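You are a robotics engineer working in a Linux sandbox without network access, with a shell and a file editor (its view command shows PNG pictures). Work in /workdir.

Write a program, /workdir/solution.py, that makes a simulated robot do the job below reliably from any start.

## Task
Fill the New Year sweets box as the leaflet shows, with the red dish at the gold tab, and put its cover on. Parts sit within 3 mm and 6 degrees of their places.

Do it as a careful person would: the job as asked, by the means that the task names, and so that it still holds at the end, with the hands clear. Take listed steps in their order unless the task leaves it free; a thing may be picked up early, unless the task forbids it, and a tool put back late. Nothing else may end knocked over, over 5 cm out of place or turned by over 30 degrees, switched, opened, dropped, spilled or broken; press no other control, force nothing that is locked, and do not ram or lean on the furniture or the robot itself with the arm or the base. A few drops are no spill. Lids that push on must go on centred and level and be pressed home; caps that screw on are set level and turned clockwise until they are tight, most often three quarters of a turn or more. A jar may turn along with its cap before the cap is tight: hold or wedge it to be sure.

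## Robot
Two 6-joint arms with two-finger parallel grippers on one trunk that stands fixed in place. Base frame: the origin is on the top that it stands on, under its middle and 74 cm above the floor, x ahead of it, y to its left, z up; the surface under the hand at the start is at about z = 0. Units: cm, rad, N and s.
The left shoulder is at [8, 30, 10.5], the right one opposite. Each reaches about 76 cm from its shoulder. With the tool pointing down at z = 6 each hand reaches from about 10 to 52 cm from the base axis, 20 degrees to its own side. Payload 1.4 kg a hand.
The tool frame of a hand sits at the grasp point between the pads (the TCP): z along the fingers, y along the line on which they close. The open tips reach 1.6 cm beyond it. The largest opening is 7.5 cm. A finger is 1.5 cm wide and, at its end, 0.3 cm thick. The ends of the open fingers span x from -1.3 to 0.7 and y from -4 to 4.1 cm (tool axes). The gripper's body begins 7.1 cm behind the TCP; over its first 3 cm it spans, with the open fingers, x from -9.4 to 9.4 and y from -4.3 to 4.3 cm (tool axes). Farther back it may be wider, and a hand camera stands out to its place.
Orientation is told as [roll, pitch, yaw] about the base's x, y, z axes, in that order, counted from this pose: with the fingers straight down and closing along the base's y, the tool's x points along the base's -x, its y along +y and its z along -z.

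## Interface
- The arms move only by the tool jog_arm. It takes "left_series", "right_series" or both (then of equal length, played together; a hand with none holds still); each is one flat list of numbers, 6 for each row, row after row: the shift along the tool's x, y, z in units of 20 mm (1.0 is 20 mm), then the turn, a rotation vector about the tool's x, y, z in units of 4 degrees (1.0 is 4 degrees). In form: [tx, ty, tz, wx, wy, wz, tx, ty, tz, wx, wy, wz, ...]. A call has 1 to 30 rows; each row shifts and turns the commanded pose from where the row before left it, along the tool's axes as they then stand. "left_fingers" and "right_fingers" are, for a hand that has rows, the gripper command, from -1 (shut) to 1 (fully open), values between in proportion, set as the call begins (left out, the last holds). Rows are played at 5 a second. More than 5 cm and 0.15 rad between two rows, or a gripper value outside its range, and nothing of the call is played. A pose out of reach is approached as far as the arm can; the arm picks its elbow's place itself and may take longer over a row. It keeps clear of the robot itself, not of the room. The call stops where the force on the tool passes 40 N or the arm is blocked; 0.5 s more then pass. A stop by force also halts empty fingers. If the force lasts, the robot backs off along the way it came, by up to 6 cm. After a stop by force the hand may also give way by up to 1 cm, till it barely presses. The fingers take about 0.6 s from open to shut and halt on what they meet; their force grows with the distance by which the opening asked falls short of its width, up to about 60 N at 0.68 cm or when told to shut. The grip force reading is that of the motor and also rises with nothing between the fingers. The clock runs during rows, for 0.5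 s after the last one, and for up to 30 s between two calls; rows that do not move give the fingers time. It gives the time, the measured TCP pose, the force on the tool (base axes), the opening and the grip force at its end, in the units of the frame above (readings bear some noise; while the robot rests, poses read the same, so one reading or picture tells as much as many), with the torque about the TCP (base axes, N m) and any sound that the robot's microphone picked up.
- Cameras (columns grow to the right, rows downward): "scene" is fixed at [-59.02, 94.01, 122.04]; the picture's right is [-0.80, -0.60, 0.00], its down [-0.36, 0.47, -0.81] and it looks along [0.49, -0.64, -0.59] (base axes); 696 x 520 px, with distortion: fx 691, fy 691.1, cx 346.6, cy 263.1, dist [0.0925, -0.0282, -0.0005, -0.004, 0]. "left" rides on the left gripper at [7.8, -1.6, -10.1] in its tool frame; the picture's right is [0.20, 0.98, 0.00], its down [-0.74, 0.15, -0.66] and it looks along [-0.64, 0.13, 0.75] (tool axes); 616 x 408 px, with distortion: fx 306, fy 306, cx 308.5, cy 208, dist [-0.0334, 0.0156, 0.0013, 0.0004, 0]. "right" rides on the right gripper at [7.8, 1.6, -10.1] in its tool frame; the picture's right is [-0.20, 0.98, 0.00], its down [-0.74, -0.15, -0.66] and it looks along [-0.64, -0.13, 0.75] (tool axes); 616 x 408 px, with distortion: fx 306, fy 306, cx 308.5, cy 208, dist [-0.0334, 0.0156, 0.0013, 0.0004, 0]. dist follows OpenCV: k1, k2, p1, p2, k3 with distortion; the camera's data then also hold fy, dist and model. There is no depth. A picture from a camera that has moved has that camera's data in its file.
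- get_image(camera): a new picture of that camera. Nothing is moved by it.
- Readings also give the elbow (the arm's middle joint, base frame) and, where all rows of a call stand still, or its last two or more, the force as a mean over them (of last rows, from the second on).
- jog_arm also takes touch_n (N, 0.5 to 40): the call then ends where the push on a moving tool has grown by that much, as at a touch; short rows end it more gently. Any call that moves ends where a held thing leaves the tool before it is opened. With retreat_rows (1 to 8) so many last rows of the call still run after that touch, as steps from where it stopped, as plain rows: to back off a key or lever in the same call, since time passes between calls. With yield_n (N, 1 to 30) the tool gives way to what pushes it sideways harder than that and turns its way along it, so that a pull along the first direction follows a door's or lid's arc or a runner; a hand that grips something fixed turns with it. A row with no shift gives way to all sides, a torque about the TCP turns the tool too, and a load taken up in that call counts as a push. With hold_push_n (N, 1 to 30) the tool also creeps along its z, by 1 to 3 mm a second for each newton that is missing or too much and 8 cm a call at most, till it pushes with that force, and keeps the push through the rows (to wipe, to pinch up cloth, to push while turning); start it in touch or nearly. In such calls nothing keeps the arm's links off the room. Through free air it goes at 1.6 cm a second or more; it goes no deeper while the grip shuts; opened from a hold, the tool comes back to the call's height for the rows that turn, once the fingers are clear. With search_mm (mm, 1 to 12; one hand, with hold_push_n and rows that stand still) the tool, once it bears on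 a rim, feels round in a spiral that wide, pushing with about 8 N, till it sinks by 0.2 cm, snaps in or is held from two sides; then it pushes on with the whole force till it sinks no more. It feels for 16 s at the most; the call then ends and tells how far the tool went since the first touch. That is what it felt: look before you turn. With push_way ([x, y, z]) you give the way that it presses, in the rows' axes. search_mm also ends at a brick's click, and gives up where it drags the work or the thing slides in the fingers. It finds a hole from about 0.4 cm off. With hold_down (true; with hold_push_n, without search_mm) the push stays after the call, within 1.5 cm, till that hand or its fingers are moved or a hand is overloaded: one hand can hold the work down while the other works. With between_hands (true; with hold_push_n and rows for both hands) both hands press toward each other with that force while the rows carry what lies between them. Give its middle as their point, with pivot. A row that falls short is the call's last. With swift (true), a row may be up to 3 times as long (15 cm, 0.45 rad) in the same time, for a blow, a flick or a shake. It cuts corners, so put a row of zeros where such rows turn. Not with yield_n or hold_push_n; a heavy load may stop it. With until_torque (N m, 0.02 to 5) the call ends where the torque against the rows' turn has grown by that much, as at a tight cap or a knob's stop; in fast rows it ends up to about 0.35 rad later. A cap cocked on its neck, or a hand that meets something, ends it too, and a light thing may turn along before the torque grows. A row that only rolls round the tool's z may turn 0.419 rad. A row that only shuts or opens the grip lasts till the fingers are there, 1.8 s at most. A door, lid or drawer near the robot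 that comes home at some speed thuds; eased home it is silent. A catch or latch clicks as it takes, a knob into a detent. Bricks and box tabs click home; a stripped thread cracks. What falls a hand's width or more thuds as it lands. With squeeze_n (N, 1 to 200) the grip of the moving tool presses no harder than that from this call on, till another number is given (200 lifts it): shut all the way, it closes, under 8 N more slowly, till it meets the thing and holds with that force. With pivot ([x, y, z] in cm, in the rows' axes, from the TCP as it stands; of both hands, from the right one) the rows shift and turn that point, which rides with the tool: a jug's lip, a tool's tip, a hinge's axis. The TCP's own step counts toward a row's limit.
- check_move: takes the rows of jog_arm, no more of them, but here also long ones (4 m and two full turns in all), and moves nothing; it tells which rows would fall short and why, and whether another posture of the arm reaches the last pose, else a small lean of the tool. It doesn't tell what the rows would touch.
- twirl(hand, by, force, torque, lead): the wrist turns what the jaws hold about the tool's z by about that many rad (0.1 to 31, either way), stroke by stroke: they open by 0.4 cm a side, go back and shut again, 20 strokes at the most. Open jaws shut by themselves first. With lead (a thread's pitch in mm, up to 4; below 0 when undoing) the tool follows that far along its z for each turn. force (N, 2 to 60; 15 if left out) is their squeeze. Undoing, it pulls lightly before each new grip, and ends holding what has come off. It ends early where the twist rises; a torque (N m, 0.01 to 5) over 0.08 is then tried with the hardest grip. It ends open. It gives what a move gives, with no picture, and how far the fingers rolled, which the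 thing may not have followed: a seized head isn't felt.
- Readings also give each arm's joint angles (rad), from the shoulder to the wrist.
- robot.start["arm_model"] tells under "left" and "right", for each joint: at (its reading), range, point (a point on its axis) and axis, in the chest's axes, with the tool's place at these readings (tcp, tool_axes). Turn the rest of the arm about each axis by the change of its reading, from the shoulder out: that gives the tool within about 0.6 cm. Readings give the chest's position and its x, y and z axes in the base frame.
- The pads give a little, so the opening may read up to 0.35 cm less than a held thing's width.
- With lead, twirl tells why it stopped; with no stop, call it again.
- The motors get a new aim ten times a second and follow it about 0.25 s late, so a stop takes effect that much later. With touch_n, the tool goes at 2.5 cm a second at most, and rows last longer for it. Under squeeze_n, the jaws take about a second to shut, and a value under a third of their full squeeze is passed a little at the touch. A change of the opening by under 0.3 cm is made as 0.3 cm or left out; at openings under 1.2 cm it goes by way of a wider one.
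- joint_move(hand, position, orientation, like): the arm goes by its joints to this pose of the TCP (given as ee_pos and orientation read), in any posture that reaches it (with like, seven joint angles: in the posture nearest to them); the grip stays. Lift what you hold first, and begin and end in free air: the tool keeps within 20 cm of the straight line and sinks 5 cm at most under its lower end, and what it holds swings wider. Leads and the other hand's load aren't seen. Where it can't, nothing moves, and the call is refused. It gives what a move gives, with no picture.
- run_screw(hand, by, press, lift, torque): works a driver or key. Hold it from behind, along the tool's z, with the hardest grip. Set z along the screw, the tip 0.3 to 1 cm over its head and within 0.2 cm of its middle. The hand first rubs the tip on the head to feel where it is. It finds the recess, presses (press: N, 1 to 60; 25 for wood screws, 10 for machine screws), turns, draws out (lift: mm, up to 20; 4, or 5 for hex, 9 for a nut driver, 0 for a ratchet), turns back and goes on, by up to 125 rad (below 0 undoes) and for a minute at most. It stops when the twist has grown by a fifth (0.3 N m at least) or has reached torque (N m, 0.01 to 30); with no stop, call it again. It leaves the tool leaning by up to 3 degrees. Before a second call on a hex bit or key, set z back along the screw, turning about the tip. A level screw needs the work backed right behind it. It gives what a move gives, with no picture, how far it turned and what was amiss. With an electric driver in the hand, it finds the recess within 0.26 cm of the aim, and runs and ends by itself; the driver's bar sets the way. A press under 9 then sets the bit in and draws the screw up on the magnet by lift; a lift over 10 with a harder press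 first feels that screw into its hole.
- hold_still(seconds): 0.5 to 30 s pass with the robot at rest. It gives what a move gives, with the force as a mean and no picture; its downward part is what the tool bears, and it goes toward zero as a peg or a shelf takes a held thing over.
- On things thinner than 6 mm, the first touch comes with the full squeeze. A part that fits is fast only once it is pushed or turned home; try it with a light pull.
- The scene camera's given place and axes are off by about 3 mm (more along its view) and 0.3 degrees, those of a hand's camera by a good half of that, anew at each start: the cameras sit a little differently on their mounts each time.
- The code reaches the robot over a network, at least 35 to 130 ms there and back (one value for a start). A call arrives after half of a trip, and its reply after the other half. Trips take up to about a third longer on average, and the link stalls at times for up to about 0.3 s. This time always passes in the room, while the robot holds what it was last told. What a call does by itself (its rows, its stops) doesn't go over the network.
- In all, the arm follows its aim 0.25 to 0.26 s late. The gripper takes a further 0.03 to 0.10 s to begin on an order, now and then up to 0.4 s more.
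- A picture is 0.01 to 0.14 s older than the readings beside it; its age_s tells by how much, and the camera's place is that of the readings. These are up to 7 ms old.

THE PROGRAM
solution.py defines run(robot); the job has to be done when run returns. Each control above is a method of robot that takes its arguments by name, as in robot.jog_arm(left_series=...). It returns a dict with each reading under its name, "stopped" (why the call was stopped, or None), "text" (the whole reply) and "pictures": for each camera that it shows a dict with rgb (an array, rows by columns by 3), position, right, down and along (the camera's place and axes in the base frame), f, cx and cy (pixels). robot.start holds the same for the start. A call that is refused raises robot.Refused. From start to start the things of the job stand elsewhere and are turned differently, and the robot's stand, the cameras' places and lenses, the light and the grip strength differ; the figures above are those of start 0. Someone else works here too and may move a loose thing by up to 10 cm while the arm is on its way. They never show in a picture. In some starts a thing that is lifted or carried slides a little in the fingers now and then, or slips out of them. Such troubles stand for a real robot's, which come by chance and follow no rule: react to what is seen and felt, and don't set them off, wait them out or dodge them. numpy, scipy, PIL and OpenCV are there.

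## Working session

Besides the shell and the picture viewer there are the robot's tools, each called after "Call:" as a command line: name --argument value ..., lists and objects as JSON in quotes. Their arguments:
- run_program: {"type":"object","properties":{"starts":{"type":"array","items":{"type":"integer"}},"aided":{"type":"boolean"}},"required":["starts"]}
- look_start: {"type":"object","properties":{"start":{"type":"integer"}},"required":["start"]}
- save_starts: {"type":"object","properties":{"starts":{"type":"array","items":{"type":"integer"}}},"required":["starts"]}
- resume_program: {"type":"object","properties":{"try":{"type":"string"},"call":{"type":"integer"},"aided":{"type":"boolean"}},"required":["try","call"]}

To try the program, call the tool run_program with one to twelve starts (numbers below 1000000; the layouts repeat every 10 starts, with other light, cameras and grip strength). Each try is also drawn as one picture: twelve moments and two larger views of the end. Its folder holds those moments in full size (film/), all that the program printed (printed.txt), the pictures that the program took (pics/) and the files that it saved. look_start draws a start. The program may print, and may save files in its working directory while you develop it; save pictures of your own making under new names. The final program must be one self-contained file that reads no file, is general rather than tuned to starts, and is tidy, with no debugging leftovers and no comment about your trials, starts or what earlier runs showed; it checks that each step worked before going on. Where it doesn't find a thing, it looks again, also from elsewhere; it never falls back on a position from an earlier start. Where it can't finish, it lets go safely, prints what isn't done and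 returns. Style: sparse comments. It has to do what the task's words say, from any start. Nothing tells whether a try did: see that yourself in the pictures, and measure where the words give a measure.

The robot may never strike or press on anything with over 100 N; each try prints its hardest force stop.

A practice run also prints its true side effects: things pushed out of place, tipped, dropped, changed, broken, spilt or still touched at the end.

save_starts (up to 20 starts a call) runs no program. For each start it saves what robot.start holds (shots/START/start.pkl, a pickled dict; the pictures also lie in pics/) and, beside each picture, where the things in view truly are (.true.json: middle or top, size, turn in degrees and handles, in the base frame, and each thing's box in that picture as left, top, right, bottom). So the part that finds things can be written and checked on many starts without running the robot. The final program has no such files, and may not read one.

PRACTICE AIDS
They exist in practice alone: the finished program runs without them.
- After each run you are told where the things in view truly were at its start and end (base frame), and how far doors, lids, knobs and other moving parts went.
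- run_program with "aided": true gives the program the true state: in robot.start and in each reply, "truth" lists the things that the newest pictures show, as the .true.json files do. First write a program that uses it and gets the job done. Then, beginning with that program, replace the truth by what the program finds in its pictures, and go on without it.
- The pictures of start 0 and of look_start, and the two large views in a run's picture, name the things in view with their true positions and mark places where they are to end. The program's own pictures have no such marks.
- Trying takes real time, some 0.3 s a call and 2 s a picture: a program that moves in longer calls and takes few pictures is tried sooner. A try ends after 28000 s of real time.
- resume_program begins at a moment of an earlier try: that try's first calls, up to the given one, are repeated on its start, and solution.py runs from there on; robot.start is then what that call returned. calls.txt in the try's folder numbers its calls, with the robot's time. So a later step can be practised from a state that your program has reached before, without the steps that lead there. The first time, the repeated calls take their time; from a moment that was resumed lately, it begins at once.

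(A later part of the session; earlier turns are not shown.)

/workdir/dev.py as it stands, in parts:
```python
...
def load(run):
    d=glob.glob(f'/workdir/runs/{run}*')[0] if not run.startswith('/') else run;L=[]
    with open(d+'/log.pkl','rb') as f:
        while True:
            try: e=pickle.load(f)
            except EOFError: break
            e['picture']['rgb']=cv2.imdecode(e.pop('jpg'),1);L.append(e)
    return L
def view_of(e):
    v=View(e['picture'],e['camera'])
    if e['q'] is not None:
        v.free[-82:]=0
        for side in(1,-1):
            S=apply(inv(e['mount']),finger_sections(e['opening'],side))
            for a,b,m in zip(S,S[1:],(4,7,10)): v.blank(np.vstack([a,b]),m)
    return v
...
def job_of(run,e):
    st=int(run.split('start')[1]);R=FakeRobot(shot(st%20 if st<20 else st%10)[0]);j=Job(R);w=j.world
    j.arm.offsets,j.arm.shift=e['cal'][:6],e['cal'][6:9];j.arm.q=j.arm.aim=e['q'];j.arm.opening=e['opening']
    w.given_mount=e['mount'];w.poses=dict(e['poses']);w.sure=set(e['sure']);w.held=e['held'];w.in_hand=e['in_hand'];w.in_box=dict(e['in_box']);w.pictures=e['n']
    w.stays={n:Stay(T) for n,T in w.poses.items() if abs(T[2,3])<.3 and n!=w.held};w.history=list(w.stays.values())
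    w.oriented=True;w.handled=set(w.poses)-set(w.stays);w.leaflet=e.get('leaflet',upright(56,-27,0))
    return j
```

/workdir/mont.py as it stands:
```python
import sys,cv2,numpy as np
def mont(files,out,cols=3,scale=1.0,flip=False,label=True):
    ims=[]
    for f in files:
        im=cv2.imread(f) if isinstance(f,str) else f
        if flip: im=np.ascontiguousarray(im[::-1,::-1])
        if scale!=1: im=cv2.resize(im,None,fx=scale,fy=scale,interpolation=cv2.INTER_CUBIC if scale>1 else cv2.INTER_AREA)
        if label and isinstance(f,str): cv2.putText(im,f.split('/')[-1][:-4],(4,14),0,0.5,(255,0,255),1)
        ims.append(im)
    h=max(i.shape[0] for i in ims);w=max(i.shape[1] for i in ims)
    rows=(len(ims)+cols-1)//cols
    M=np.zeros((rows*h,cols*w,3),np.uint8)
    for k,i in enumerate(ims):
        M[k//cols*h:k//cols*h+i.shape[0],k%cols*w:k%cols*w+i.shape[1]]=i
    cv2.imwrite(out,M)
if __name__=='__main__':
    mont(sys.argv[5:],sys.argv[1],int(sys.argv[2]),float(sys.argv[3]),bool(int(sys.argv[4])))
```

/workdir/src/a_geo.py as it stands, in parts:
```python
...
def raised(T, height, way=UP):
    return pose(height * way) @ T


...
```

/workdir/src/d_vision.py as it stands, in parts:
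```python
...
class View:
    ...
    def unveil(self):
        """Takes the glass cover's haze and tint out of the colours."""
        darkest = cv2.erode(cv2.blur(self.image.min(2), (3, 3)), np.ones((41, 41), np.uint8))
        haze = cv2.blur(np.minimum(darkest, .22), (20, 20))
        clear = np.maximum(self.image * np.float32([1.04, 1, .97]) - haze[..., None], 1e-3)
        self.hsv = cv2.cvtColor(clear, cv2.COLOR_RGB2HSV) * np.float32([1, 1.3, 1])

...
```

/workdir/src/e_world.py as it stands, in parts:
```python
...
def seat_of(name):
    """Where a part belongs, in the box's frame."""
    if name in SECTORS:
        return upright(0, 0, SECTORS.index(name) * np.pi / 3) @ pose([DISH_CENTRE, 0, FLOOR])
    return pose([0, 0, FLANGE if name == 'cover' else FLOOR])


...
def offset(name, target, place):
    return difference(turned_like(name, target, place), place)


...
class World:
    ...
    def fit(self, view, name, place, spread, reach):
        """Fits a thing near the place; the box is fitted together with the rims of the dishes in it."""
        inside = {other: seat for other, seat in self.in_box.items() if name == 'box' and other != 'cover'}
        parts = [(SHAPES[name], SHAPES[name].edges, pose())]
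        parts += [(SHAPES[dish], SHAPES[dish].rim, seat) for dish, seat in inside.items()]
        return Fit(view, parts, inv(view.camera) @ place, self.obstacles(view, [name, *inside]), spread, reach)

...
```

```bash
cd /workdir && cat src/f_job.py
```

```text
# ---------------------------------------------------------------- the job

OPENINGS = {**dict.fromkeys(SECTORS, 2.), 'purple': 3.4, 'cover': 5.}
WIDTHS = {**dict.fromkeys(SECTORS, .25), 'purple': 1.45, 'cover': 2.45}
TIP_HEIGHTS = {**dict.fromkeys(SECTORS, 1.65), 'purple': 2.8, 'cover': 6.3}
LEVELS = {**dict.fromkeys(STEPS, ((4.7, .18), (2.65, .12))), 'cover': ((4.8, .3), (3.5, .12))}
HOOK_OPENING = .3
BODY_MARGIN = .7
ROLLS = (0, 1., -1., 1.8, -1.8)
SWEEPS = [(np.linspace(-1.6, 1.2, 6) + shift, roll) for shift, roll in ((0, 0), (-.25, .7), (.1, -.5))]
SAG = 2.  # how far a carried thing may hang below its path
SIGHT_LINE = np.array([-np.sin(.42), -.06, np.cos(.42)])


def carry_height(name):
    return 10. if name == 'cover' else 7.8


def aim_of(name, place):
    return np.r_[place[:2, 3], 7. if name == 'cover' else 2.]


def hand_axes(yaw, tilt):
    return about_z(yaw) @ rotation([0, -tilt, 0]) @ FINGERS_DOWN


def corner_room(name, grasp):
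    """How far the fingers, shut on one wall of a dish, stay from its other walls."""
    if name not in SECTORS:
        return np.inf
    (normals, offsets), points = SHAPES[name].inner, apply(grasp, hand_points(DISH_WALL, 50))
    points = points[(points[:, 2] < DISH_HEIGHT) & (outside((normals, offsets), points) < .1)]
    others = np.abs(normals @ grasp[:2, 1]) < .8
    return -outside((normals[others], offsets[others]), points).max()


@functools.cache
def grasps_of(name):
    """Tool poses in the thing's frame, each with a penalty."""
    if name in SECTORS:
        wall = sector_outline(DISH_WALL / 2)
        walls = [(wall[-1], wall[0], (.33, .43, .57, .67), 0), (wall[0], wall[1], (.35, .55, .7), 1),
                 (wall[-2], wall[-1], (.3, .45, .65), 1)]
        walls += [(wall[i], wall[i + 1], (.5,), 1.6) for i in range(2, 6)]
        bites = [(a + (b - a) * share, np.arctan2(*(b - a)[::-1]) + flip, penalty)
                 for a, b, shares, penalty in walls for share in shares for flip in (0, np.pi)]
    else:
        bites = [((0, 0), 0, 0)]
    grasps = []
    for (bite, yaw, penalty), tilt in itertools.product(bites, np.radians([-28, -14, 0, 10, 20, 28, 36, 43, 50, 57])):
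        grasp = pose([*bite, 0], hand_axes(yaw, tilt)) @ pose(-BITE)
        tips = BOX_WALL - FLOOR + .27 if bite[0] > 3 else TIP_HEIGHTS[name]
        grasp = raised(grasp, tips - apply(grasp, finger_sections(0, 1))[..., 2].min())
        room = corner_room(name, grasp)
        if room > .35 and SHAPES[name].clearance(apply(grasp, hand_points(OPENINGS[name] + .3)), with_knob=False) > .05:
            grasps.append((grasp, penalty + 2 * max(tilt, -2 * tilt) + .2 / room))
    return grasps


def slant(grasp):
    """Penalty for a grasp from which the hand camera sees too little of a part to seat it."""
    return 8 * max(0, lean_of(-grasp) - .45)


def turns_of(name):
    return [upright(0, 0, yaw) for yaw in ([0] if name in SECTORS else np.radians(np.arange(0, 360, 10)))]


def through(stops):
    return [q for a, b in zip(stops, stops[1:]) for q in np.linspace(a, b, int(np.abs(b - a).max() / .05) + 2)[1:]]


class Job:
    def __init__(self, robot):
        self.robot = robot
        self.arm = Arm(robot, 'right')
        self.world = World(robot, self.arm)
        self.failed, self.origin, self.in_doubt = [], None, False
        self.sweeps = itertools.cycle(SWEEPS)

    # ---- moving about

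    def room(self, T, points, without=()):
        """Clearance of points that ride on the tool, from the things and from the arm's own foot."""
        points = apply(T, points)
        own = min(length(points[:, :2] - self.arm.base).min() - 5.3, self.arm.polar(T[:3, 3])[0] - 14)
        return min(own, self.world.clearance(points, without))

    def is_clear(self, path):
        points, start = hand_points(self.arm.opening), self.arm.tool(self.arm.aim)
        if self.world.held:
            hull = SHAPES[self.world.held].hull
            points = np.vstack([points, apply(self.world.in_hand, np.vstack([hull, hull - SAG * UP]))])
        needed = min(.6, self.room(start, points) - .1)
        return all(self.room(self.arm.tool(q), points) > needed for q in path)

    def perch(self, q):
        """A raised, drawn-in posture with the azimuth and the roll of q."""
        high = self.arm.reach(pose(self.arm.cartesian(30, 0, 18), hand_axes(0, .3)))
        return np.r_[q[0], high[1:5], q[5]]

    def free_routes(self, goal):
        start = self.arm.q
        for stops in ([], [self.perch((start + goal) / 2)], [self.perch(start), self.perch(goal)]):
            yield through([start, *stops, goal])

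    def is_allowed(self, T, margin=0.):
        """Whether the robot can take the pose, and come nearer to its foot by the margin, without meeting itself."""
        arm = self.arm
        stops = [arm.joints(end) for end in (raised(T, 5.), T, raised(T, margin, arm.inward(T) - UP / 2))]
        return (all(q is not None for q in stops)
                and arm.can_follow(through([arm.q, self.perch(arm.q), self.perch(stops[1]), *stops])))

    def level_routes(self, T, goal):
        """Paths on which the held thing stays level."""
        arm, start = self.arm, self.arm.tool(self.arm.aim)
        turn = (goal - arm.aim) @ [1, 0, 0, 0, 0, -1]
        turn += wrap(yaw_of(T @ inv(start)) - turn)
        rest = rotation_vector((about_z(turn) @ start[:3, :3]).T @ T[:3, :3])
        a, b = [np.r_[arm.polar(end[:3, 3]), end[2, 3]] for end in (start, T)]
        count = int(max(length(T[:3, 3] - start[:3, 3]) / 1.5, abs(turn) / .08, length(rest) / .05)) + 1
        for inward, upward in ((0, 0), (0, 2), (6, 0), (-6, 0), (6, 3), (-6, 3), (12, 0)):
            path = []
            for t in np.linspace(0, 1, count + 1)[1:]:
                place = a + (b - a) * t + np.array([-inward, 0, upward]) * min(1, 4 * t, 4 - 4 * t)
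                R = about_z(turn * t) @ start[:3, :3] @ rotation(rest * t)
                path.append(arm.joints(pose(arm.cartesian(*place), R), .005))
            if all(q is not None for q in path):
                yield path

    def travel(self, T):
        goal = self.arm.joints(T, .005)
        if goal is None:
            return False
        for path in self.level_routes(T, goal) if self.world.held else self.free_routes(goal):
            if self.is_clear(path) and self.arm.can_follow(path):
                return self.arm.play(self.thinned(path), pace=2.2 if self.world.held else 4.)
        debug('NO ROUTE', T[:3, 3])  #dbg
        return False

    @staticmethod
    def thinned(path):
        return path[::-1][::2][::-1]

    def park_left_arm(self):
        left = Arm(self.robot, 'left')
        radius, azimuth = left.polar(left.reading[:3, 3])
        stops = [(radius, azimuth, 14.), (30., (azimuth + 1.4) / 2, 15.), (24., 1.4, 15.)]
        left.play([left.reach(pose(left.cartesian(*stop), hand_axes(stop[1], .15))) for stop in stops], pace=4.)

    # ---- looking

    def view_from(self, target, roll, distance=25., least_tilt=0.):
        """Moves so that the hand camera sees the target clear of the fingers."""
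        (radius, azimuth), points = self.arm.polar(target), hand_points(self.arm.opening)
        for beyond, tilt, farther in itertools.product((0, 4, 8), np.arange(least_tilt, 1., .15), (0, 5, 10, -4)):
            R = about_z(azimuth) @ rotation([0, -tilt, 0]) @ hand_axes(roll, 0)
            middle = self.arm.cartesian(radius + beyond, azimuth, target[2])
            T = pose(middle - R @ ((distance + farther) * SIGHT_LINE + self.world.mount[:3, 3]), R)
            if (self.arm.joints(T, .06) is not None and apply(T, points)[:, 2].min() > 8.5
                    and self.room(T, points) > 1.5 and self.travel(T)):
                return True
        return False

    def look_at(self, name, place):
        return any(self.view_from(aim_of(name, place), roll) and name in self.world.look(name) for roll in ROLLS)

    def sweep(self, name):
        """Looks all over the table, each time from other places."""
        azimuths, roll = next(self.sweeps)
        for radius, turn, order in ((26, roll - 1.5, 1), (50, roll, -1)):
            for azimuth in azimuths[::order]:
                if self.view_from(self.arm.cartesian(radius, azimuth, 2.), turn, 28.) and name in self.world.look(name):
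                    return True
        return False

    def find(self, name):
        """Looks for a thing where it is thought to be, then where the scene camera suggests, then everywhere."""
        world = self.world
        if name in world.poses and self.look_at(name, world.poses[name]):
            return
        world.lose(name)
        hint = world.hint(name)
        if not (hint is not None and self.look_at(name, hint) or self.sweep(name) or self.sweep(name)):
            raise Trouble(f'the {name} part is not to be found')

    def find_box(self):
        """Looks at the box from several sides, until the arm is calibrated on it and its tab is known."""
        world = self.world
        self.find('box')
        for roll, distance, tilt, aside in ((1.3, 25, 0, 0), (-1.3, 25, 0, 0), (0, 30, .4, 0),
                                            (-.6, 24, 0, -8), (1.9, 25, 0, 0), (-1.9, 25, 0, 0),
                                            (0, 22, 0, 8), (1.3, 22, 0, -8), (-1.3, 22, 0, -8)):
            if world.pictures < 5 or not world.oriented:
                if self.view_from(aim_of('box', world.poses['box']) + [aside, 0, 0], roll, distance, tilt):
                    world.look('box')
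        if not world.oriented:
            raise Trouble('the gold tab is not to be found')

    def survey(self):
        world = self.world
        self.park_left_arm()
        self.arm.grip(OPENINGS['red'])
        world.overview()
        self.find_box()
        for name in sorted(STEPS, key=lambda name: name not in world.poses):
            if name not in world.sure:
                with contextlib.suppress(Trouble):
                    self.find(name)

    def inspect(self):
        """Looks over the parts in the box. Returns whether all of them are still in their places."""
        world = self.world
        seated = set(world.in_box)
        unproven = set(seated)
        for roll in ROLLS[:3]:
            if unproven and self.view_from(aim_of('box', world.poses['box']), roll, 31.):
                unproven -= set(world.look('box', *unproven)) & set(world.in_box)
        debug('inspected', unproven)  #dbg
        for name in unproven:
            world.in_box.pop(name, None)
            self.find(name)
        world.seen, self.in_doubt = {}, not seated <= set(world.in_box)
        return not self.in_doubt

    # ---- planning

    def effort(self, name, place, grasp):
        """How awkward it is to hold the thing at this place and to lift it; inf if it cannot be done."""
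        T = place @ grasp
        ends = [self.arm.joints(T, .05)]
        lift = max(4.5, carry_height(name) - 1.8 - place[2, 3])
        ends.append(None if ends[0] is None else self.arm.joints(raised(T, lift)))
        if ends[1] is None:
            return np.inf
        room = min(self.room(T, hand_points(OPENINGS[name] + .3), [name]),
                   self.room(T, finger_tips(WIDTHS[name]), [name]) + .15)
        if room < .25:
            return np.inf
        stretch = max(0, .55 - ends[1][2]) + abs(ends[0][4] - np.pi / 2) / 2
        failures = sum(length(difference(T, other) * [1, 1, 1, 6, 6, 6]) < 1.5 for other in self.failed)
        return .1 / min(self.arm.chain.margin(q) for q in ends) + .4 / room + 3 * stretch + 2 * failures

    def holds(self, name, place, grasp):
        """Ways to hold the thing at the place, as (effort, tool pose), easiest first."""
        rated = [(self.effort(name, place @ turn, grasp), place @ turn @ grasp) for turn in turns_of(name)]
        return sorted([pair for pair in rated if pair[0] < np.inf], key=rating)

    def options(self, name, place):
        """Grasps that work at the place, as (effort, tool pose, grasp), easiest first."""
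        return sorted([(penalty + effort, T, grasp) for grasp, penalty in grasps_of(name)
                       for effort, T in self.holds(name, place, grasp)[:1]], key=rating)

    def crowding(self, T):
        """Penalty for a pose at which the arm comes near the robot's body; inf if it would meet it."""
        return 0 if self.is_allowed(T, BODY_MARGIN) else 5 if self.is_allowed(T) else np.inf

    def easiest(self, moves):
        """The easiest of the moves (effort, tool pose to take, tool pose to leave, spot) that the robot allows."""
        best = np.inf, None, None, None
        for effort, take, leave, spot in sorted(moves, key=rating)[:12]:
            if effort < best[0] and self.is_allowed(take):
                best = min(best, (effort + self.crowding(leave), take, leave, spot), key=rating)
                if best[0] != effort: debug('  not allowed', effort, take[:3, 3], leave[:3, 3])  #dbg
        return best

    def plan(self, name, aside=False):
        """The tool pose to take the thing with, and a spot on the table if it is not to go straight into the box."""
        here, seat = self.world.poses[name], self.world.poses['box'] @ seat_of(name)
        picks = self.options(name, here)
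        best = self.easiest([(taking + leaving + slant(grasp), take, leave, None) for taking, take, grasp in picks
                             if not aside for leaving, leave in self.holds(name, seat, grasp)[:1]])
        debug('plan', name, len(picks), 'direct', best[0])  #dbg
        if best[0] > 4.5:
            finals, staged = [(0, grasp) for _, _, grasp in picks[:1]], []
            if not aside:
                finals = [(effort + slant(grasp) + self.crowding(T), grasp)
                          for effort, T, grasp in self.options(name, seat)[:6]]
                finals = sorted(finals, key=rating)[:4]
            for spot in itertools.islice(self.free_spots(name, here), 200):
                last = min((final + effort for final, grasp in finals for effort, _ in self.holds(name, spot, grasp)[:1]),
                           default=np.inf)
                if last < best[0] - 1:
                    way = .05 * length((spot - here)[:2, 3])
                    staged += [(way + taking + leaving + last, take, leave, spot) for taking, take, grasp in picks[:8]
                               for leaving, leave in self.holds(name, spot, grasp)[:1]]
            staged = self.easiest(staged)
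            debug('  staged', staged[0])  #dbg
            best = staged if staged[0] < np.inf else best
        if best[0] == np.inf:
            raise Trouble('there is no way to take it')
        return best[1], best[3]

    def free_spots(self, name, near):
        """Free places on the table, within the spread of the things, nearest first."""
        world = self.world
        table = cv2.convexHull(np.array([self.arm.base, *[stay.place[:2] for stay in world.history]], np.float32))
        spots = [self.arm.cartesian(radius, azimuth, 0) for radius in range(23, 48, 3)
                 for azimuth in np.arange(-2, 1.3, 3 / radius)]
        for spot in sorted(spots, key=lambda spot: length(spot - near[:3, 3])):
            if cv2.pointPolygonTest(table, (spot[0], spot[1]), True) > -2:
                for turn in np.radians(np.arange(0, 360, 30)) if name in SECTORS else [0]:
                    place = upright(*spot[:2], yaw_of(near) + turn)
                    if world.room_at(name, place) > 1.8:
                        yield place

    # ---- handling

    def pick(self, name, T):
        """Takes the thing with the tool pose T and lifts it. Returns False if it has to be planned anew."""
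        arm, world = self.arm, self.world
        planned, way = world.poses[name], world.poses[name][:3, 2]
        arm.grip(OPENINGS[name])
        self.failed.append(T)
        if not self.travel(raised(T, 4.5, way)):
            raise Trouble('there is no way to it')
        if name not in world.look(name):
            raise Trouble('it is not in sight')
        place, grasp = turned_like(name, world.seen[name], planned), inv(planned) @ T
        change = difference(planned, place)
        debug('pick', name, change, 'grasp', grasp[:3, 3], np.degrees(lean_of(-grasp)), 'lean', np.degrees(lean_of(place)))  #dbg
        if length(change[:3]) > 1.2 or length(change[3:]) > .15 or self.effort(name, place, grasp) == np.inf:
            return False
        T, way = place @ grasp, place[:3, 2]
        if not arm.arrive(raised(T, 2.4, way), .15, 2) or arm.lower(T, 1.3, way) > .5:
            raise Trouble('the fingers did not get down to it')
        world.in_hand = taken = inv(arm.tool()) @ place
        world.handled.add(name)
        world.inserted.discard(name)
        world.stays.pop(name, None)
        world.in_box.pop(name, None)
        arm.grip(0)
        debug('gripped', arm.opening, arm.reply['right_finger_force'], arm.reply['right_wrist_force'], (arm.tool()[:3, 3] - T[:3, 3]) * 10)  #dbg
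        if abs(arm.opening - WIDTHS[name]) > .2 + .15 * WIDTHS[name] or arm.opening < .08:
            raise Trouble('the fingers did not shut on it')
        world.held, self.origin = name, place
        self.failed.pop()
        arm.rise(max(2., carry_height(name) - apply(place, SHAPES[name].hull)[:, 2].min()))
        if name not in world.look() and name not in world.look():
            raise Trouble('it does not show in the hand')
        slide = offset(name, taken, world.in_hand)
        debug('in hand', slide[:3] * 10, np.degrees(slide[3:]), arm.opening)  #dbg
        if slide[2] < -.5 or length(slide[3:]) > .2:
            raise Trouble('it has slid in the fingers')
        return True

    def hooks(self, name):
        """Tool poses with the fingertips just behind the near wall of a dish."""
        arm, place = self.arm, self.world.poses[name]
        radius, azimuth = arm.polar(place[:3, 3])
        for tilt, beyond in itertools.product(np.radians([35, 45, 52, 58, 63]), np.arange(-4, 2, .3)):
            tip = arm.cartesian(radius + beyond, azimuth, 2.3)
            T = pose(tip, about_z(azimuth) @ rotation([0, -tilt, 0]) @ hand_axes(-np.pi / 2, 0)) @ pose([-.2, 0, -1.6])
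            if (outside(SHAPES[name].inner, apply(inv(place), tip[None]))[0] < 0
                    and self.room(T, hand_points(HOOK_OPENING, 30)) > .3
                    and arm.joints(T) is not None and arm.joints(raised(T, 3.5)) is not None):
                yield T

    def draw_near(self, name):
        """Pulls a dish that stands too far off to be grasped toward the arm."""
        arm, world = self.arm, self.world
        arm.grip(HOOK_OPENING)
        T, place = next(self.hooks(name), None), world.poses[name]
        if T is None or not self.travel(raised(T, 3.5)):
            raise Trouble('it is out of reach')
        world.look(name)
        if length((world.poses[name] - place)[:2, 3]) > 1:
            return
        inward = arm.inward(place)
        points = np.vstack([hand_points(HOOK_OPENING), apply(inv(T) @ raised(place, 1.), SHAPES[name].hull)])
        pulls = list(itertools.takewhile(lambda pull: self.room(raised(T, pull, inward), points, [name]) > .3, range(1, 12)))
        if not pulls or not arm.arrive(raised(T, 2.), .3, 2) or arm.lower(T) > .7:
            raise Trouble('it cannot be drawn near')
        arm.play([arm.reach(raised(T, pull, inward)) - arm.lag for pull in pulls], pace=.7)
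        arm.rise(4.)
        world.poses[name] = raised(place, pulls[-1], inward)
        world.stays.pop(name, None)
        self.find(name)

    def tool_for(self, name, place):
        """The tool pose that brings the held thing to the place; round things keep their present turn."""
        return turned_like(name, place, self.arm.tool() @ self.world.in_hand) @ inv(self.world.in_hand)

    def carry(self, name, place):
        """Brings the held thing over the place."""
        holds = [T for _, T in self.holds(name, place, inv(self.world.in_hand))[:6]]
        T = self.tool_for(name, place)
        if not holds and self.arm.joints(T, .015) is not None and self.room(T, hand_points(OPENINGS[name]), [name]) > 0:
            holds = [T]
        return any(self.is_allowed(T, margin) and self.travel(raised(T, carry_height(name) - less - place[2, 3]))
                   for less, margin in ((0, BODY_MARGIN), (0, 0), (1.5, 0)) for T in holds)

    def release(self):
        arm, world = self.arm, self.world
        name, world.held = world.held, None
        world.poses[name] = arm.tool() @ world.in_hand
        arm.grip(OPENINGS[name])
        arm.rise(5.)

    def set_down(self, name, spot):
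        if not self.carry(name, spot):
            return False
        self.world.look()
        if self.world.room_at(name, spot) < .5:
            return False
        T = self.tool_for(name, spot)
        self.arm.arrive(raised(T, 1.5), .3, 1)
        if self.arm.lower(raised(T, -.2)) > 1.:
            self.arm.rise(3.)
            return False
        self.release()
        self.world.look(name)
        return True

    def spot_box(self):
        """Looks for the box with a thing in the hand, if need be from higher up and from the sides."""
        world, start = self.world, self.arm.tool()
        for shift in ((0, 0, 0), (0, 0, 7), (9, 0, 7), (0, 9, 7), (-9, 0, 7), (0, -9, 7)):
            if (not any(shift) or self.travel(pose(shift) @ start)) and 'box' in world.look('box') and world.oriented:
                return
        world.oriented = False
        raise Trouble('the box does not show')

    def sight(self, name):
        """How far the held thing is from its seat."""
        world = self.world
        for _ in range(2):
            seen = world.look('box')
            if 'box' in seen and name in seen and world.oriented:
                miss = offset(name, seen['box'] @ seat_of(name), seen[name])
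                if length(miss[:2]) < 2.5 and abs(miss[5]) < .3:
                    return miss
        raise Trouble('it does not show over its seat')

    def hover(self, name):
        """Brings the held thing over its seat, wherever the box stands by now."""
        world, seat = self.world, seat_of(name)
        for _ in range(4):
            if not self.carry(name, world.poses['box'] @ seat):
                raise Trouble('there is no way to carry it')
            self.spot_box()
            miss = offset(name, world.seen['box'] @ seat, world.poses[name])
            if length(miss[:2]) < 1.5 and abs(miss[5]) < .2:
                return

    def seat_tool(self, name, level):
        """The tool pose that has the held thing straight over its seat, with its foot at the level."""
        seat = seat_of(name)
        return raised(self.tool_for(name, self.world.seen['box'] @ seat), level - seat[2, 3])

    def line_up(self, name, level, tolerance, straight_down=False):
        for attempt in range(5):
            if straight_down and attempt == 0:
                self.arm.lower(self.seat_tool(name, level), 1.2)
            else:
                self.arm.arrive(self.seat_tool(name, level), .1, 3)
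            miss = self.sight(name)
            debug('insert', level, attempt, miss[:3] * 10, np.degrees(miss[3:]), self.arm.opening)  #dbg
            if length(miss[:2]) + 3 * abs(miss[5]) < tolerance + .02 * attempt:
                return

    def insert(self, name):
        """Lowers the held thing to its seat, lining it up above each rim that it has to pass."""
        world, floor, (upper, lower) = self.world, seat_of(name)[2, 3], LEVELS[name]
        self.hover(name)
        self.line_up(name, *upper)
        for attempt in range(6):
            self.line_up(name, *lower, straight_down=attempt == 0)
            self.arm.lower(self.seat_tool(name, floor - .12))
            miss = self.sight(name)
            debug('bottom', miss[:3] * 10, np.degrees(miss[3:]))  #dbg
            if miss[2] < .4 + .04 * attempt and length(miss[:2]) < (.5 if name == 'cover' else .16 + .04 * attempt):
                self.release()
                world.inserted.add(name)
                world.stays['box'] = Stay(world.poses['box'])
                world.look('box', name)
                return True
            self.arm.rise(max(.5, lower[0] + .5 - floor - miss[2]))
        return False

    def free_hand(self):
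        """Puts down what is held, if possible on a free spot, and lifts the hand."""
        arm, world = self.arm, self.world
        name = world.held
        try:
            if name:
                low = apply(arm.tool() @ world.in_hand, SHAPES[name].hull)[:, 2].min()
                if low < carry_height(name) - 1:
                    arm.rise(carry_height(name) - low)
                spots = (spot for spot in self.free_spots(name, self.origin) if self.holds(name, spot, inv(world.in_hand)))
                if not any(self.set_down(name, spot) for spot in itertools.islice(spots, 8)):
                    arm.lower(raised(arm.tool(), -carry_height(name) - 1))
                    self.release()
                return
        except Slipped:
            pass
        self.let_go()

    def let_go(self):
        arm, world = self.arm, self.world
        if world.held:
            place = arm.tool() @ world.in_hand
            world.poses[world.held] = raised(place, min(0, FLOOR + DISH_HEIGHT - place[2, 3]))
        name, world.held, arm.gripping = world.held, None, False
        if arm.opening > .08:
            arm.grip(max(arm.opening, OPENINGS[name] if name else arm.opening + 1.5 * (arm.opening < 1.9)))
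        arm.rise(np.clip(14 - arm.tool()[2, 3], 3, 8))

    def transfer(self, name, aside=False):
        """Moves the part to its seat, or to a spot on the table on the way there."""
        T, spot = self.plan(name, aside)
        if self.pick(name, T):
            if not (self.insert(name) if spot is None else self.set_down(name, spot)):
                raise Trouble('it did not go down to its place')
            if spot is None and name not in self.world.in_box:
                self.world.seen, self.in_doubt = {}, True

    def advance(self, name):
        """One attempt to bring the part nearer to its seat. What lies loose on the box is dealt with first."""
        world = self.world
        if not world.oriented:
            self.find_box()
        uncertain = world.loose() | ({name} if self.in_doubt or name not in world.sure else set())
        for other in sorted(uncertain - set(world.seen)):
            self.find(other)
        if name in world.in_box:
            return
        topmost = world.topmost_on_box()
        if not topmost and (self.in_doubt or name == 'cover') and not self.inspect():
            return
        moved = topmost or name
        if moved != 'cover' and not topmost and not self.options(moved, world.poses[moved]):
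            self.draw_near(moved)
            return
        self.transfer(moved, aside=moved != name or topmost == 'cover')

    def centre_cover(self, tolerance):
        """Looks at the seated cover from above. Returns whether it is centred; if not, it is set anew."""
        world, misses = self.world, []
        for roll in ROLLS:
            if len(misses) < 2 and self.view_from(aim_of('cover', world.poses['cover']), roll, 27.):
                seen = world.look('box', 'cover')
                if 'box' in seen and 'cover' in seen:
                    misses.append((seen['cover'] - seen['box'] @ seat_of('cover'))[:2, 3])
        debug('COVER', *np.array(misses) * 10)  #dbg
        if not misses or 'cover' not in world.in_box:
            raise Trouble('the cover does not show on the box')
        if length(np.mean(misses, 0)) < tolerance:
            return True
        self.transfer('cover')
        return False

    def assemble(self):
        world, attempts = self.world, collections.Counter()
        while True:
            name = next((name for name in STEPS if name not in world.in_box), None)
            attempts[name] += 1
            if attempts[name] == 1:
                self.failed = []
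                save_state(self, name)  #dbg
            if attempts[name] > 14:
                raise Trouble(f'the {name} part would not go in' if name else 'the cover may be off centre')
            try:
                if name:
                    self.advance(name)
                elif self.centre_cover(.14 + .03 * attempts[name]):
                    return
            except Trouble as trouble:
                debug('SLIPPED' if isinstance(trouble, Slipped) else 'TROUBLE', name, trouble)  #dbg
                print(f'Trying the {name or "cover"} part again: {trouble}.')
                if isinstance(trouble, Slipped):
                    self.let_go()
                else:
                    self.free_hand()
                world.seen, self.in_doubt = {}, True

    def withdraw(self):
        for step in (self.free_hand, self.let_go):
            if self.world.held or self.arm.gripping:
                with contextlib.suppress(Trouble, self.robot.Refused):
                    step()
        with contextlib.suppress(Trouble, self.robot.Refused):
            if not self.travel(self.arm.tool(self.perch(self.arm.q))):
                self.arm.rise(8.)


def run(robot):
    job = Job(robot)
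    try:
        job.survey()
        debug('cal', np.degrees(job.arm.offsets), job.arm.shift, job.world.mount_error[:3], np.degrees(job.world.mount_error[3:]))  #dbg
        for n, T in job.world.poses.items(): debug(n, T[:2, 3], np.degrees(yaw_of(T)))  #dbg
        job.assemble()
    except (Trouble, robot.Refused, np.linalg.LinAlgError) as trouble:
        missing = [name for name in STEPS if name not in job.world.in_box]
        print(f'Stopped: {trouble}. Not in place: {", ".join(missing) or "none"}.')
    job.withdraw()
```

```bash
cd /workdir && cat dev.py && cat t23.py && cat brief2.sh && cat src/d_vision.py && ls runs | tail -30
```

```text
import pickle,json,glob,time,sys
from mont import mont
for f in sorted(glob.glob('/workdir/src/[a-y]_*.py')): exec(compile(open(f).read(),f,'exec'))
np.set_printoptions(precision=2,suppress=True,linewidth=220)
NAME={'ginger dish':'red','lotus seed dish':'green','coconut dish':'blue','melon seed dish':'yellow','kumquat dish':'white','winter melon dish':'pink','peanut dish':'purple','lacquer sweets box':'box','sweets box cover':'cover'}
def truth_poses(things):
    if isinstance(things,dict): things=things['things']
    out={}
    for o in things:
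        n=NAME.get(o['name'])
        if n: out[n]=upright(o['centre'][0],o['centre'][1],np.radians(o['yaw']+(-90 if n=='box' else 90)),o['foot_top_z'][0])
        if n=='box': out[n]=out[n]@pose([-.9,0,0])
    return out
def shot(s): return pickle.load(open(f'/workdir/shots/{s}/start.pkl','rb')),truth_poses(json.load(open(f'/workdir/shots/{s}/pics/000_scene.true.json')))
def draw(view,fits,s=2,flip=True,shade=True):
    rgb=view.picture['rgb']
    if shade: rgb=(rgb*(.6+.4*view.free[...,None])+(1-view.free[...,None])*[0,0,50]).clip(0,255).astype(np.uint8)
    im=cv2.resize(np.ascontiguousarray(rgb[...,::-1]),None,fx=s,fy=s,interpolation=cv2.INTER_CUBIC)
    for f in fits:
        if not hasattr(f,'edges'): continue
        uv=(view.pixels(apply(f.pose,f.edges['point']))+.5)*s-.5
        for p,g in zip(uv,f.agreeing): cv2.circle(im,tuple(int(x) for x in np.round(p*8)),8,(0,255,0) if g else (255,0,255),-1,cv2.LINE_AA,3)
    return np.ascontiguousarray(im[::-1,::-1]) if flip else im
def reading_pose(r,side):
    o=r[side+'_orientation'];return pose(r[side+'_ee_pos'],about_z(o[2])@rotation([0,o[1],0])@rotation([o[0],0,0])@FINGERS_DOWN)
def debug(*a): print(*a)
def log_view(*a): pass
def load(run):
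    d=glob.glob(f'/workdir/runs/{run}*')[0] if not run.startswith('/') else run;L=[]
    with open(d+'/log.pkl','rb') as f:
        while True:
            try: e=pickle.load(f)
            except EOFError: break
            e['picture']['rgb']=cv2.imdecode(e.pop('jpg'),1);L.append(e)
    return L
def view_of(e):
    v=View(e['picture'],e['camera'])
    if e['q'] is not None:
        v.free[-82:]=0
        for side in(1,-1):
            S=apply(inv(e['mount']),finger_sections(e['opening'],side))
            for a,b,m in zip(S,S[1:],(4,7,10)): v.blank(np.vstack([a,b]),m)
    return v
class FakeRobot:
    def __init__(s,start): s.start=start
    def check_move(s,**k): return 'every row is in reach'
def job_of(run,e):
    st=int(run.split('start')[1]);R=FakeRobot(shot(st%20 if st<20 else st%10)[0]);j=Job(R);w=j.world
    j.arm.offsets,j.arm.shift=e['cal'][:6],e['cal'][6:9];j.arm.q=j.arm.aim=e['q'];j.arm.opening=e['opening']
    w.given_mount=e['mount'];w.poses=dict(e['poses']);w.sure=set(e['sure']);w.held=e['held'];w.in_hand=e['in_hand'];w.in_box=dict(e['in_box']);w.pictures=e['n']
    w.stays={n:Stay(T) for n,T in w.poses.items() if abs(T[2,3])<.3 and n!=w.held};w.history=list(w.stays.values())
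    w.oriented=True;w.handled=set(w.poses)-set(w.stays);w.leaflet=e.get('leaflet',upright(56,-27,0))
    return j
import glob,re,numpy as np
n=0
for f in sorted(glob.glob('runs/02[4-8]_*/debug.txt')+glob.glob('runs/03*_*/debug.txt')):
    placed=set();cur=None;last=''
    for l in open(f):
        if l.startswith('pick'): cur=l.split()[1];placed.discard(cur)
        if l.startswith('bottom'): placed.add(cur)
        if l.startswith(('SLIPPED','TROUBLE')) and 'slip' in l: placed.discard(cur)
        m=re.match(r'seated\? (\w+) \[(.*?)\] \[(.*?)\]',l)
        if m:
            a=np.array(m[2].split(),float);b=np.array(m[3].split(),float);n+=1
            ok=np.hypot(*a[:2])<6 and -8<a[2]<4.5 and np.linalg.norm(b)<4
            if m[1] in placed and (not ok or a[2]>2.5 or np.hypot(*a[:2])>2.8): print(f[5:-10],'placed',ok,l.strip())
            if m[1] not in placed and ok and m[1]==cur: print(f[5:-10],'FELL IN',l.strip())
print(n)
#!/bin/bash
for d in runs/$1*; do echo "== $d $(cat $d/printed.txt | tail -3)"; grep "TROUBLE\|SLIP\|staged\|allowed\|STOP\|ROUTE\|new stay\|^bottom\|insert.* [34] \[\|DROP" $d/debug.txt -h | awk '!/^bottom/ || /^bottom/ {if ($0 ~ /^bottom/) {s=$0; gsub(/[\[\]]/," ",s); split(s,a," "); if (a[4]<3) next}; print}' | cut -c1-200; done
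# ---------------------------------------------------------------- pictures

# Hue, half width and least saturation, in a picture balanced so that the table is grey.
HUES = {'red': (4, 15, .3), 'green': (135, 32, .16), 'blue': (222, 20, .24), 'yellow': (43, 11, .38),
        'pink': (-22, 20, .14), 'purple': (272, 24, .2), 'box': (0, 16, .35), 'gold': (40, 13, .38),
        'orange': (23, 9, .5), 'mint': (105, 35, .06), 'nut': (22, 12, .3), 'cream': (42, 18, .08)}
CONTENTS = {'red': 'yellow', 'green': 'cream', 'blue': 'white', 'yellow': 'red', 'white': 'orange',
            'pink': 'mint', 'purple': 'nut', 'box': 'dark'}


def table_colour(rgb):
    values = rgb[::3, ::3].reshape(-1, 3) + 1.
    warm, cool = np.log(values[:, 0] / values[:, 1]), np.log(values[:, 2] / values[:, 1])
    table = (values[:, 1] > 90) & (values.max(1) < 250) & (warm > -.07) & (warm < .2) & (cool > -.35) & (cool < -.04)
    if table.mean() < .03:
        return np.array([190., 182, 153])
    return np.percentile(values[table, 1], 65) * np.exp([np.median(warm[table]), 0, np.median(cool[table])])


def sample(image, pixels):
    flat = pixels.reshape(len(pixels), -1, 2).astype(np.float32)
    values = cv2.remap(image, flat[..., 0], flat[..., 1], cv2.INTER_LINEAR, borderMode=cv2.BORDER_REPLICATE)
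    return values.reshape(pixels.shape[:-1] + image.shape[2:])


def camera_pose(picture):
    u, _, vt = np.linalg.svd(np.array([picture['right'], picture['down'], picture['along']]).T)
    return pose(picture['position'], u @ vt)


class View:
    def __init__(self, picture, camera):
        self.picture, self.camera, self.maps = picture, camera, {}
        balanced = picture['rgb'] / table_colour(picture['rgb'])
        self.image = cv2.GaussianBlur(balanced.astype(np.float32), (0, 0), .6)
        unclipped = self.image * (1 + .1 * ramp(picture['rgb'].astype(np.float32), 244, 254))
        self.hsv = cv2.cvtColor(unclipped, cv2.COLOR_RGB2HSV)
        self.glare = (ramp(picture['rgb'].min(2), 200, 235) * ramp(self.image.min(2), 1.1, 1.25)).astype(np.float32)
        self.free = np.zeros(self.image.shape[:2], np.float32)
        self.free[3:-3, 3:-3] = 1

    def unveil(self):
        """Takes the glass cover's haze and tint out of the colours."""
        darkest = cv2.erode(cv2.blur(self.image.min(2), (3, 3)), np.ones((41, 41), np.uint8))
        haze = cv2.blur(np.minimum(darkest, .22), (20, 20))
        clear = np.maximum(self.image * np.float32([1.04, 1, .97]) - haze[..., None], 1e-3)
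        self.hsv = cv2.cvtColor(clear, cv2.COLOR_RGB2HSV) * np.float32([1, 1.3, 1])

    def pixels(self, points):
        """Projects points given in the camera's frame."""
        p = self.picture
        k1, k2, p1, p2, k3 = p['dist']
        a, b = np.moveaxis(points[..., :2] / np.maximum(points[..., 2:], 1e-3), -1, 0)
        r2 = np.minimum(a * a + b * b, 3.)
        radial = 1 + r2 * (k1 + r2 * (k2 + r2 * k3))
        return np.stack([p['f'] * (a * radial + 2 * p1 * a * b + p2 * (r2 + 2 * a * a)) + p['cx'],
                         p['fy'] * (b * radial + p1 * (r2 + 2 * b * b) + 2 * p2 * a * b) + p['cy']], -1)

    def blank(self, points, margin=0):
        """Takes the outline of a convex body, given in the camera's frame, out of the picture."""
        hull = cv2.convexHull(np.round(self.pixels(points).clip(-5000, 5000)).astype(np.int32))
        cv2.fillConvexPoly(self.free, hull, 0)
        if margin:
            cv2.polylines(self.free, [hull], True, 0, 2 * margin)

    def read(self, image, points):
        """Values at points of the base frame; zero where they are not in sight."""
        local = apply(inv(self.camera), points)
        ahead = (local[..., 2] > 2) & (np.abs(local[..., :2]).max(-1) < 1.2 * local[..., 2])
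        return sample(image * self.free, self.pixels(local)) * ahead

    def map(self, colour):
        if colour not in self.maps:
            hue, saturation, value = np.moveaxis(self.hsv, 2, 0)
            red, green, blue = np.moveaxis(self.image, 2, 0)
            if colour == 'white':
                share = ramp(saturation, .3, .18) * ramp(value, .45, .7) * (.35 + .65 * ramp(blue - red, -.02, .04))
            elif colour == 'dark':
                share = ramp(value, .6, .4) * ramp(saturation, .45, .3)
            elif colour == 'glass':
                share = cv2.GaussianBlur(np.log((green + .02) / (red + .02)), (0, 0), 1.1).clip(-.25, .25)
            else:
                middle, width, least = HUES[colour]
                share = ramp(np.abs((hue - middle + 180) % 360 - 180), 1.25 * width, .75 * width)
                share = share * ramp(saturation, .7 * least, 1.3 * least) * ramp(value, .08, .18)
            self.maps[colour] = share.astype(np.float32)
        return self.maps[colour]

    def profile(self, colour, pixels):
        """Colours, and their likeness to the given one, averaged over the last axis of pixels."""
        likeness = sample(self.map(colour), pixels).mean(2)
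        if colour == 'glass':
            return 10 * likeness[..., None] * np.ones(3), np.ones_like(likeness)
        return sample(self.image, pixels).mean(2), np.maximum(likeness, sample(self.glare, pixels).mean(2))


def in_sight(view, shape, T, own_points, others):
    """Which of the shape's points show; T and the others' poses are in the camera's frame."""
    points = apply(T, own_points)
    shown = (points[:, 2] > 2) & (np.abs(points[:, :2]).max(1) < 1.2 * points[:, 2])
    shown &= (sample(view.free, view.pixels(points)) > .99) & ~shape.hides(own_points, inv(T)[:3, 3], -.03)
    for other, place in others:
        if other is not shape and shown.any():
            local = inv(place)
            shown[shown] = ~other.hides(apply(local, points[shown]), local[:3, 3], .15)
    return shown


def visible_edges(view, parts, T, others):
    """The edges that show of parts (shape, its edges, its pose on the whole), in the frame of the whole."""
    others, found = [*others, *[(shape, T @ place) for shape, _, place in parts]], []
    for shape, edges, place in parts:
        rays = inv(T @ place)[:3, 3] - edges['point']
        rays /= length(rays)[:, None]
        edges = edges[((edges['shown'] * rays).sum(1) > .18) & ((edges['hidden'] * rays).sum(1) < .03)]
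        edges = edges[in_sight(view, shape, T @ place, edges['point'], others)]
        edges['point'] = apply(place, edges['point'])
        edges['along'], edges['into'] = edges['along'] @ place[:3, :3].T, edges['into'] @ place[:3, :3].T
        found.append(edges)
    return np.concatenate(found)


def match_edges(view, edges, T, reach):
    """Seeks each edge along its normal in the picture. Returns pixels, normals and strengths."""
    points = apply(T, edges['point'])
    pixels = view.pixels(points)
    along = view.pixels(points + .02 * edges['along'] @ T[:3, :3].T) - pixels
    along /= length(along)[:, None] + 1e-9
    normal = np.c_[along[:, 1], -along[:, 0]]
    into = view.pixels(points + .02 * edges['into'] @ T[:3, :3].T) - pixels
    normal *= np.where((into * normal).sum(1) < 0, -1, 1)[:, None]
    along[edges['colour'] == 'glass'] *= 2.5
    steps = np.arange(-reach - 1.5, reach + 1.6, .5)
    grid = (pixels[:, None, None] + steps[:, None, None] * normal[:, None, None]
            + np.array([-1.2, 0, 1.2])[:, None] * along[:, None, None])
    colours, likeness = np.zeros(grid.shape[:2] + (3,)), np.zeros(grid.shape[:2])
    for colour in set(edges['colour']):
        chosen = edges['colour'] == colour
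        colours[chosen], likeness[chosen] = view.profile(colour, grid[chosen])
    lit = likeness * colours.max(2)
    slope = length(colours[:, 2:] - colours[:, :-2])
    before, peak, after = slope[:, 1:-3], slope[:, 2:-2], slope[:, 3:-1]
    free = sample(view.free, grid[:, :, 1]) > .99
    strength = ramp(lit[:, 6:] - lit[:, :-6], 0, .1) * likeness[:, 6:] * ramp(peak, .015, .08)
    strength *= (peak >= before) & (peak > after) & free[:, 6:] & free[:, :-6]
    offset = steps[3:-3] + .25 * np.clip((before - after) / np.minimum(before - 2 * peak + after, -1e-9), -1, 1)
    best = np.arange(len(edges)), (strength * np.exp(-.5 * (offset / (.6 * reach)) ** 2)).argmax(1)
    return pixels + offset[best][:, None] * normal, normal, strength[best]


class Fit:
    """A pose in the camera's frame, refined on the picture's edges from a guess with the given spread."""

    def __init__(self, view, parts, guess, others, spread, reach):
        self.pose, self.quality, self.count, self.merit = guess, 0., 0., 0.
        self.expected = 0  #dbg
        prior = np.diag(1 / np.square(spread))
        T, pixels_per_cm = guess, view.picture['f'] / length(guess[:3, 3])
        first = max(min(reach * pixels_per_cm, 24), 3)
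        for span in [*np.geomspace(first, 2, round(2.6 * np.log(first / 2)) + 1), 2]:
            edges = visible_edges(view, parts, T, others)
            if len(edges) < 12:
                return
            found, normal, strength = match_edges(view, edges, T, span)

            def misses(place):
                return ((view.pixels(apply(place, edges['point'])) - found) * normal).sum(1)

            for _ in range(3):
                miss = misses(T)
                slopes = np.stack([misses(nudged(T, change)) - miss for change in 1e-4 * np.eye(6)], 1) / 1e-4
                weight = strength * edges['weight'] / (1 + (miss / (.25 * span)) ** 2) ** 1.5 / (.35 * span) ** 2
                evidence = slopes.T @ (slopes * weight[:, None])
                T = nudged(T, -np.linalg.solve(evidence + prior, slopes.T @ (weight * miss) + prior @ difference(guess, T)))
        agreeing = (np.abs(misses(T)) < np.where(edges['colour'] == 'glass', 1.5, 1)) & (strength > .2)
        self.edges, self.agreeing = edges, agreeing  #dbg
        self.pose, self.count = T, edges['weight'] @ agreeing
        self.quality = self.count / edges['weight'].sum()
        self.merit = self.quality * self.count
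        self.covariance = 4 * np.linalg.inv(evidence + 1e-3 * np.eye(6))

    def turn(self, angle):
        both = np.kron(np.eye(2), about_z(angle))
        self.pose, self.covariance = self.pose @ upright(0, 0, angle), both.T @ self.covariance @ both


def stencil(corners, angle, cell, half, filled):
    image = np.zeros((2 * half + 1,) * 2, np.uint8)
    points = np.round((corners @ about_z(angle)[:2, :2].T / cell + half) * 16).astype(np.int32)
    if filled:
        cv2.fillPoly(image, [points], 255, cv2.LINE_AA, 4)
    else:
        cv2.polylines(image, [points], True, 255, 1, cv2.LINE_AA, 4)
    return (image / image.sum()).astype(np.float32)


@functools.cache
def templates(name):
    """Cell size, half width in cells, and for each angle the stencils of rim, core and surroundings."""
    cell, angles = .7 if name == 'box' else .35, [0.]
    if name in SECTORS:
        lines, angles = [sector_outline(inset) for inset in (.25, 1.9, -.8)], np.radians(np.arange(0, 360, 8))
    else:
        radii = {'box': (12.5, 8.5, 14.8), 'cover': (9, 1, 4), 'purple': (3.85, 2.2, 4.8)}[name]
        lines = [circle(radius) for radius in radii]
    half = int(length(np.vstack(lines)).max() / cell) + 2
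    return cell, half, {angle: [stencil(line, angle, cell, half, i == 1) for i, line in enumerate(lines)]
                        for angle in angles}


def search(view, name, frame, span):
    """Template search for a thing that stands on the frame's plane. Returns (score, pose), best first."""
    (cell, half, stencils), height = templates(name), SHAPES[name].height
    counts = [int(reach / cell) + half for reach in np.broadcast_to(span, 2)]
    xs, ys = [cell * np.arange(-count, count + 1) for count in counts]
    grid = np.stack(np.meshgrid(xs, ys), -1)

    def layer(image, level):
        return view.read(image, apply(frame, at_height(grid, level)))

    if name == 'cover':
        glass = ramp(view.map('glass'), -.02, .025) * ramp(view.hsv[..., 1], .2, .12)
        on_rim, in_core = .4 * layer(glass, height), 1.6 * layer(view.map('gold'), 7.6)
        on_halo = ramp(layer(view.hsv[..., 1], 7.), .15, .3)
    else:
        own, contents = view.map(name), view.map(CONTENTS[name])
        on_rim, in_core = cv2.GaussianBlur(layer(own, height), (0, 0), .7), layer(contents - own, height - .5)
        on_halo = np.minimum(layer(own, height), layer(own, 0))
        if name == 'white':
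            on_rim, in_core = .4 * on_rim, 2 * in_core
            on_halo = .4 * on_halo + 1.5 * np.minimum(layer(contents, height), layer(contents, 0))
        on_rim = on_rim + .25 * (1 - layer(view.free, height))
    layers, peaks, kept = [image.astype(np.float32) for image in (on_rim, in_core / 2, -on_halo)], [], []
    for angle, three in stencils.items():
        score = sum(cv2.matchTemplate(image, one, cv2.TM_CCORR) for image, one in zip(layers, three))
        row, column = np.unravel_index(score.argmax(), score.shape)
        peaks.append((float(score[row, column]), xs[column + half], ys[row + half], angle))
    for score, x, y, angle in sorted(peaks, reverse=True):
        if all(abs(wrap(angle - a)) > .5 or np.hypot(x - u, y - v) > 3 for _, u, v, a in kept):
            kept.append((score, x, y, angle))
    return [(score, frame @ upright(x, y, angle)) for score, x, y, angle in kept[:4]]
030_start6194
030_start7205
030_start733338
030_start8216
030_start9227
031_start2150
034_start20011
034_start20066
034_start2150
034_start31166
034_start42222
034_start42233
034_start42255
034_start42266
034_start53366
034_start53399
035_start20000
035_start20033
035_start20088
035_start31111
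036_start20022
036_start20044
036_start20055
036_start20077
036_start20099
036_start31100
036_start31133
036_start31166
036_start31188
036_start42211
```

```bash
cd /workdir && cat > t25.py <<'E'
from dev import *
def debug(*a): pass
run='036_start31133';L=load(run)
print(len(L))
for i in range(86,min(len(L),125),2):
    e=L[i];j=job_of('start3',e);w=j.world;v=view_of(e);v.unveil();w.handled|={'cover'}
    if e['q'] is None: continue
    seat=w.poses['box']@seat_of('cover')
    out=[]
    for g,sp,r in ((seat,(1,1,1,.1,.1,.1),1.2),(raised(seat,.7),(1,1,1,.1,.1,.1),1.2),(seat,(2,2,2,.25,.25,.3),1.2),(raised(seat,.7),(2,2,2,.25,.25,.3),1.2),(seat,(2,2,2,.25,.25,.3),2)):
        f=w.fit(v,'cover',g,sp,r);m=offset('cover',seat,v.camera@f.pose)
        out.append(f'{f.quality:.2f}/{f.count:3.0f} z{m[2]:4.1f}')
    print(i,*out,sep='  |  ')
E
python3 t25.py
```

```text
401
86  |  0.00/  0 z-0.0  |  0.00/  0 z 0.7  |  0.00/  0 z-0.0  |  0.00/  0 z 0.7  |  0.00/  0 z-0.0
88  |  0.91/ 85 z 0.7  |  0.91/ 84 z 0.7  |  0.78/ 78 z 0.9  |  0.80/ 78 z 0.9  |  0.81/ 77 z 0.9
90  |  0.90/ 77 z 0.6  |  0.90/ 77 z 0.6  |  0.93/ 81 z 0.7  |  0.94/ 82 z 0.8  |  0.90/ 77 z 0.7
92  |  0.83/ 89 z 0.7  |  0.83/ 89 z 0.7  |  0.84/ 90 z 0.7  |  0.83/ 89 z 0.7  |  0.83/ 90 z 0.7
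94  |  0.00/  0 z-0.0  |  0.00/  0 z 0.7  |  0.00/  0 z-0.0  |  0.00/  0 z 0.7  |  0.00/  0 z-0.0
96  |  0.00/  0 z-0.0  |  0.00/  0 z 0.7  |  0.00/  0 z-0.0  |  0.00/  0 z 0.7  |  0.00/  0 z-0.0
98  |  0.00/  0 z-0.0  |  0.00/  0 z 0.7  |  0.00/  0 z-0.0  |  0.00/  0 z 0.7  |  0.00/  0 z-0.0
100  |  0.00/  0 z-0.0  |  0.00/  0 z 0.7  |  0.00/  0 z-0.0  |  0.00/  0 z 0.7  |  0.00/  0 z-0.0
102  |  0.74/ 64 z 0.6  |  0.71/ 63 z 0.7  |  0.72/ 61 z 0.6  |  0.72/ 63 z 0.6  |  0.73/ 64 z 0.6
104  |  0.65/ 23 z-0.4  |  0.88/ 30 z 1.3  |  0.72/ 26 z-0.3  |  0.91/ 31 z 1.4  |  0.72/ 26 z-0.3
106  |  0.91/ 14 z 0.2  |  1.00/ 13 z 0.7  |  0.83/ 14 z 0.2  |  1.00/ 13 z 0.7  |  0.73/ 15 z-0.2
108  |  0.00/  0 z-0.0  |  0.00/  0 z 0.7  |  0.00/  0 z-0.0  |  0.00/  0 z 0.7  |  0.00/  0 z-0.0
110  |  0.00/  0 z 0.0  |  0.00/  0 z 0.7  |  0.00/  0 z 0.0  |  0.00/  0 z 0.7  |  0.00/  0 z 0.0
112  |  0.00/  0 z-0.0  |  0.00/  0 z 0.7  |  0.00/  0 z-0.0  |  0.00/  0 z 0.7  |  0.00/  0 z-0.0
114  |  0.97/ 32 z 0.6  |  1.00/ 33 z 0.7  |  0.97/ 36 z 0.6  |  0.97/ 32 z 0.7  |  1.00/ 36 z 0.6
116  |  0.46/ 46 z 0.2  |  0.84/ 86 z 0.7  |  0.50/ 50 z 0.3  |  0.65/ 65 z 0.9  |  0.45/ 46 z 0.4
118  |  0.91/ 27 z 0.6  |  1.00/ 21 z 0.6  |  0.89/ 27 z 0.6  |  0.89/ 28 z 0.7  |  0.89/ 28 z 0.7
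120  |  0.00/  0 z-0.0  |  0.00/  0 z 0.7  |  0.00/  0 z-0.0  |  0.00/  0 z 0.7  |  0.00/  0 z-0.0
122  |  0.00/  0 z-0.0  |  0.00/  0 z 0.7  |  0.00/  0 z-0.0  |  0.00/  0 z 0.7  |  0.00/  0 z-0.0
124  |  0.79/ 70 z 0.7  |  0.58/ 51 z 0.8  |  0.57/ 53 z 0.9  |  0.54/ 50 z 1.0  |  0.81/ 72 z 0.9
```

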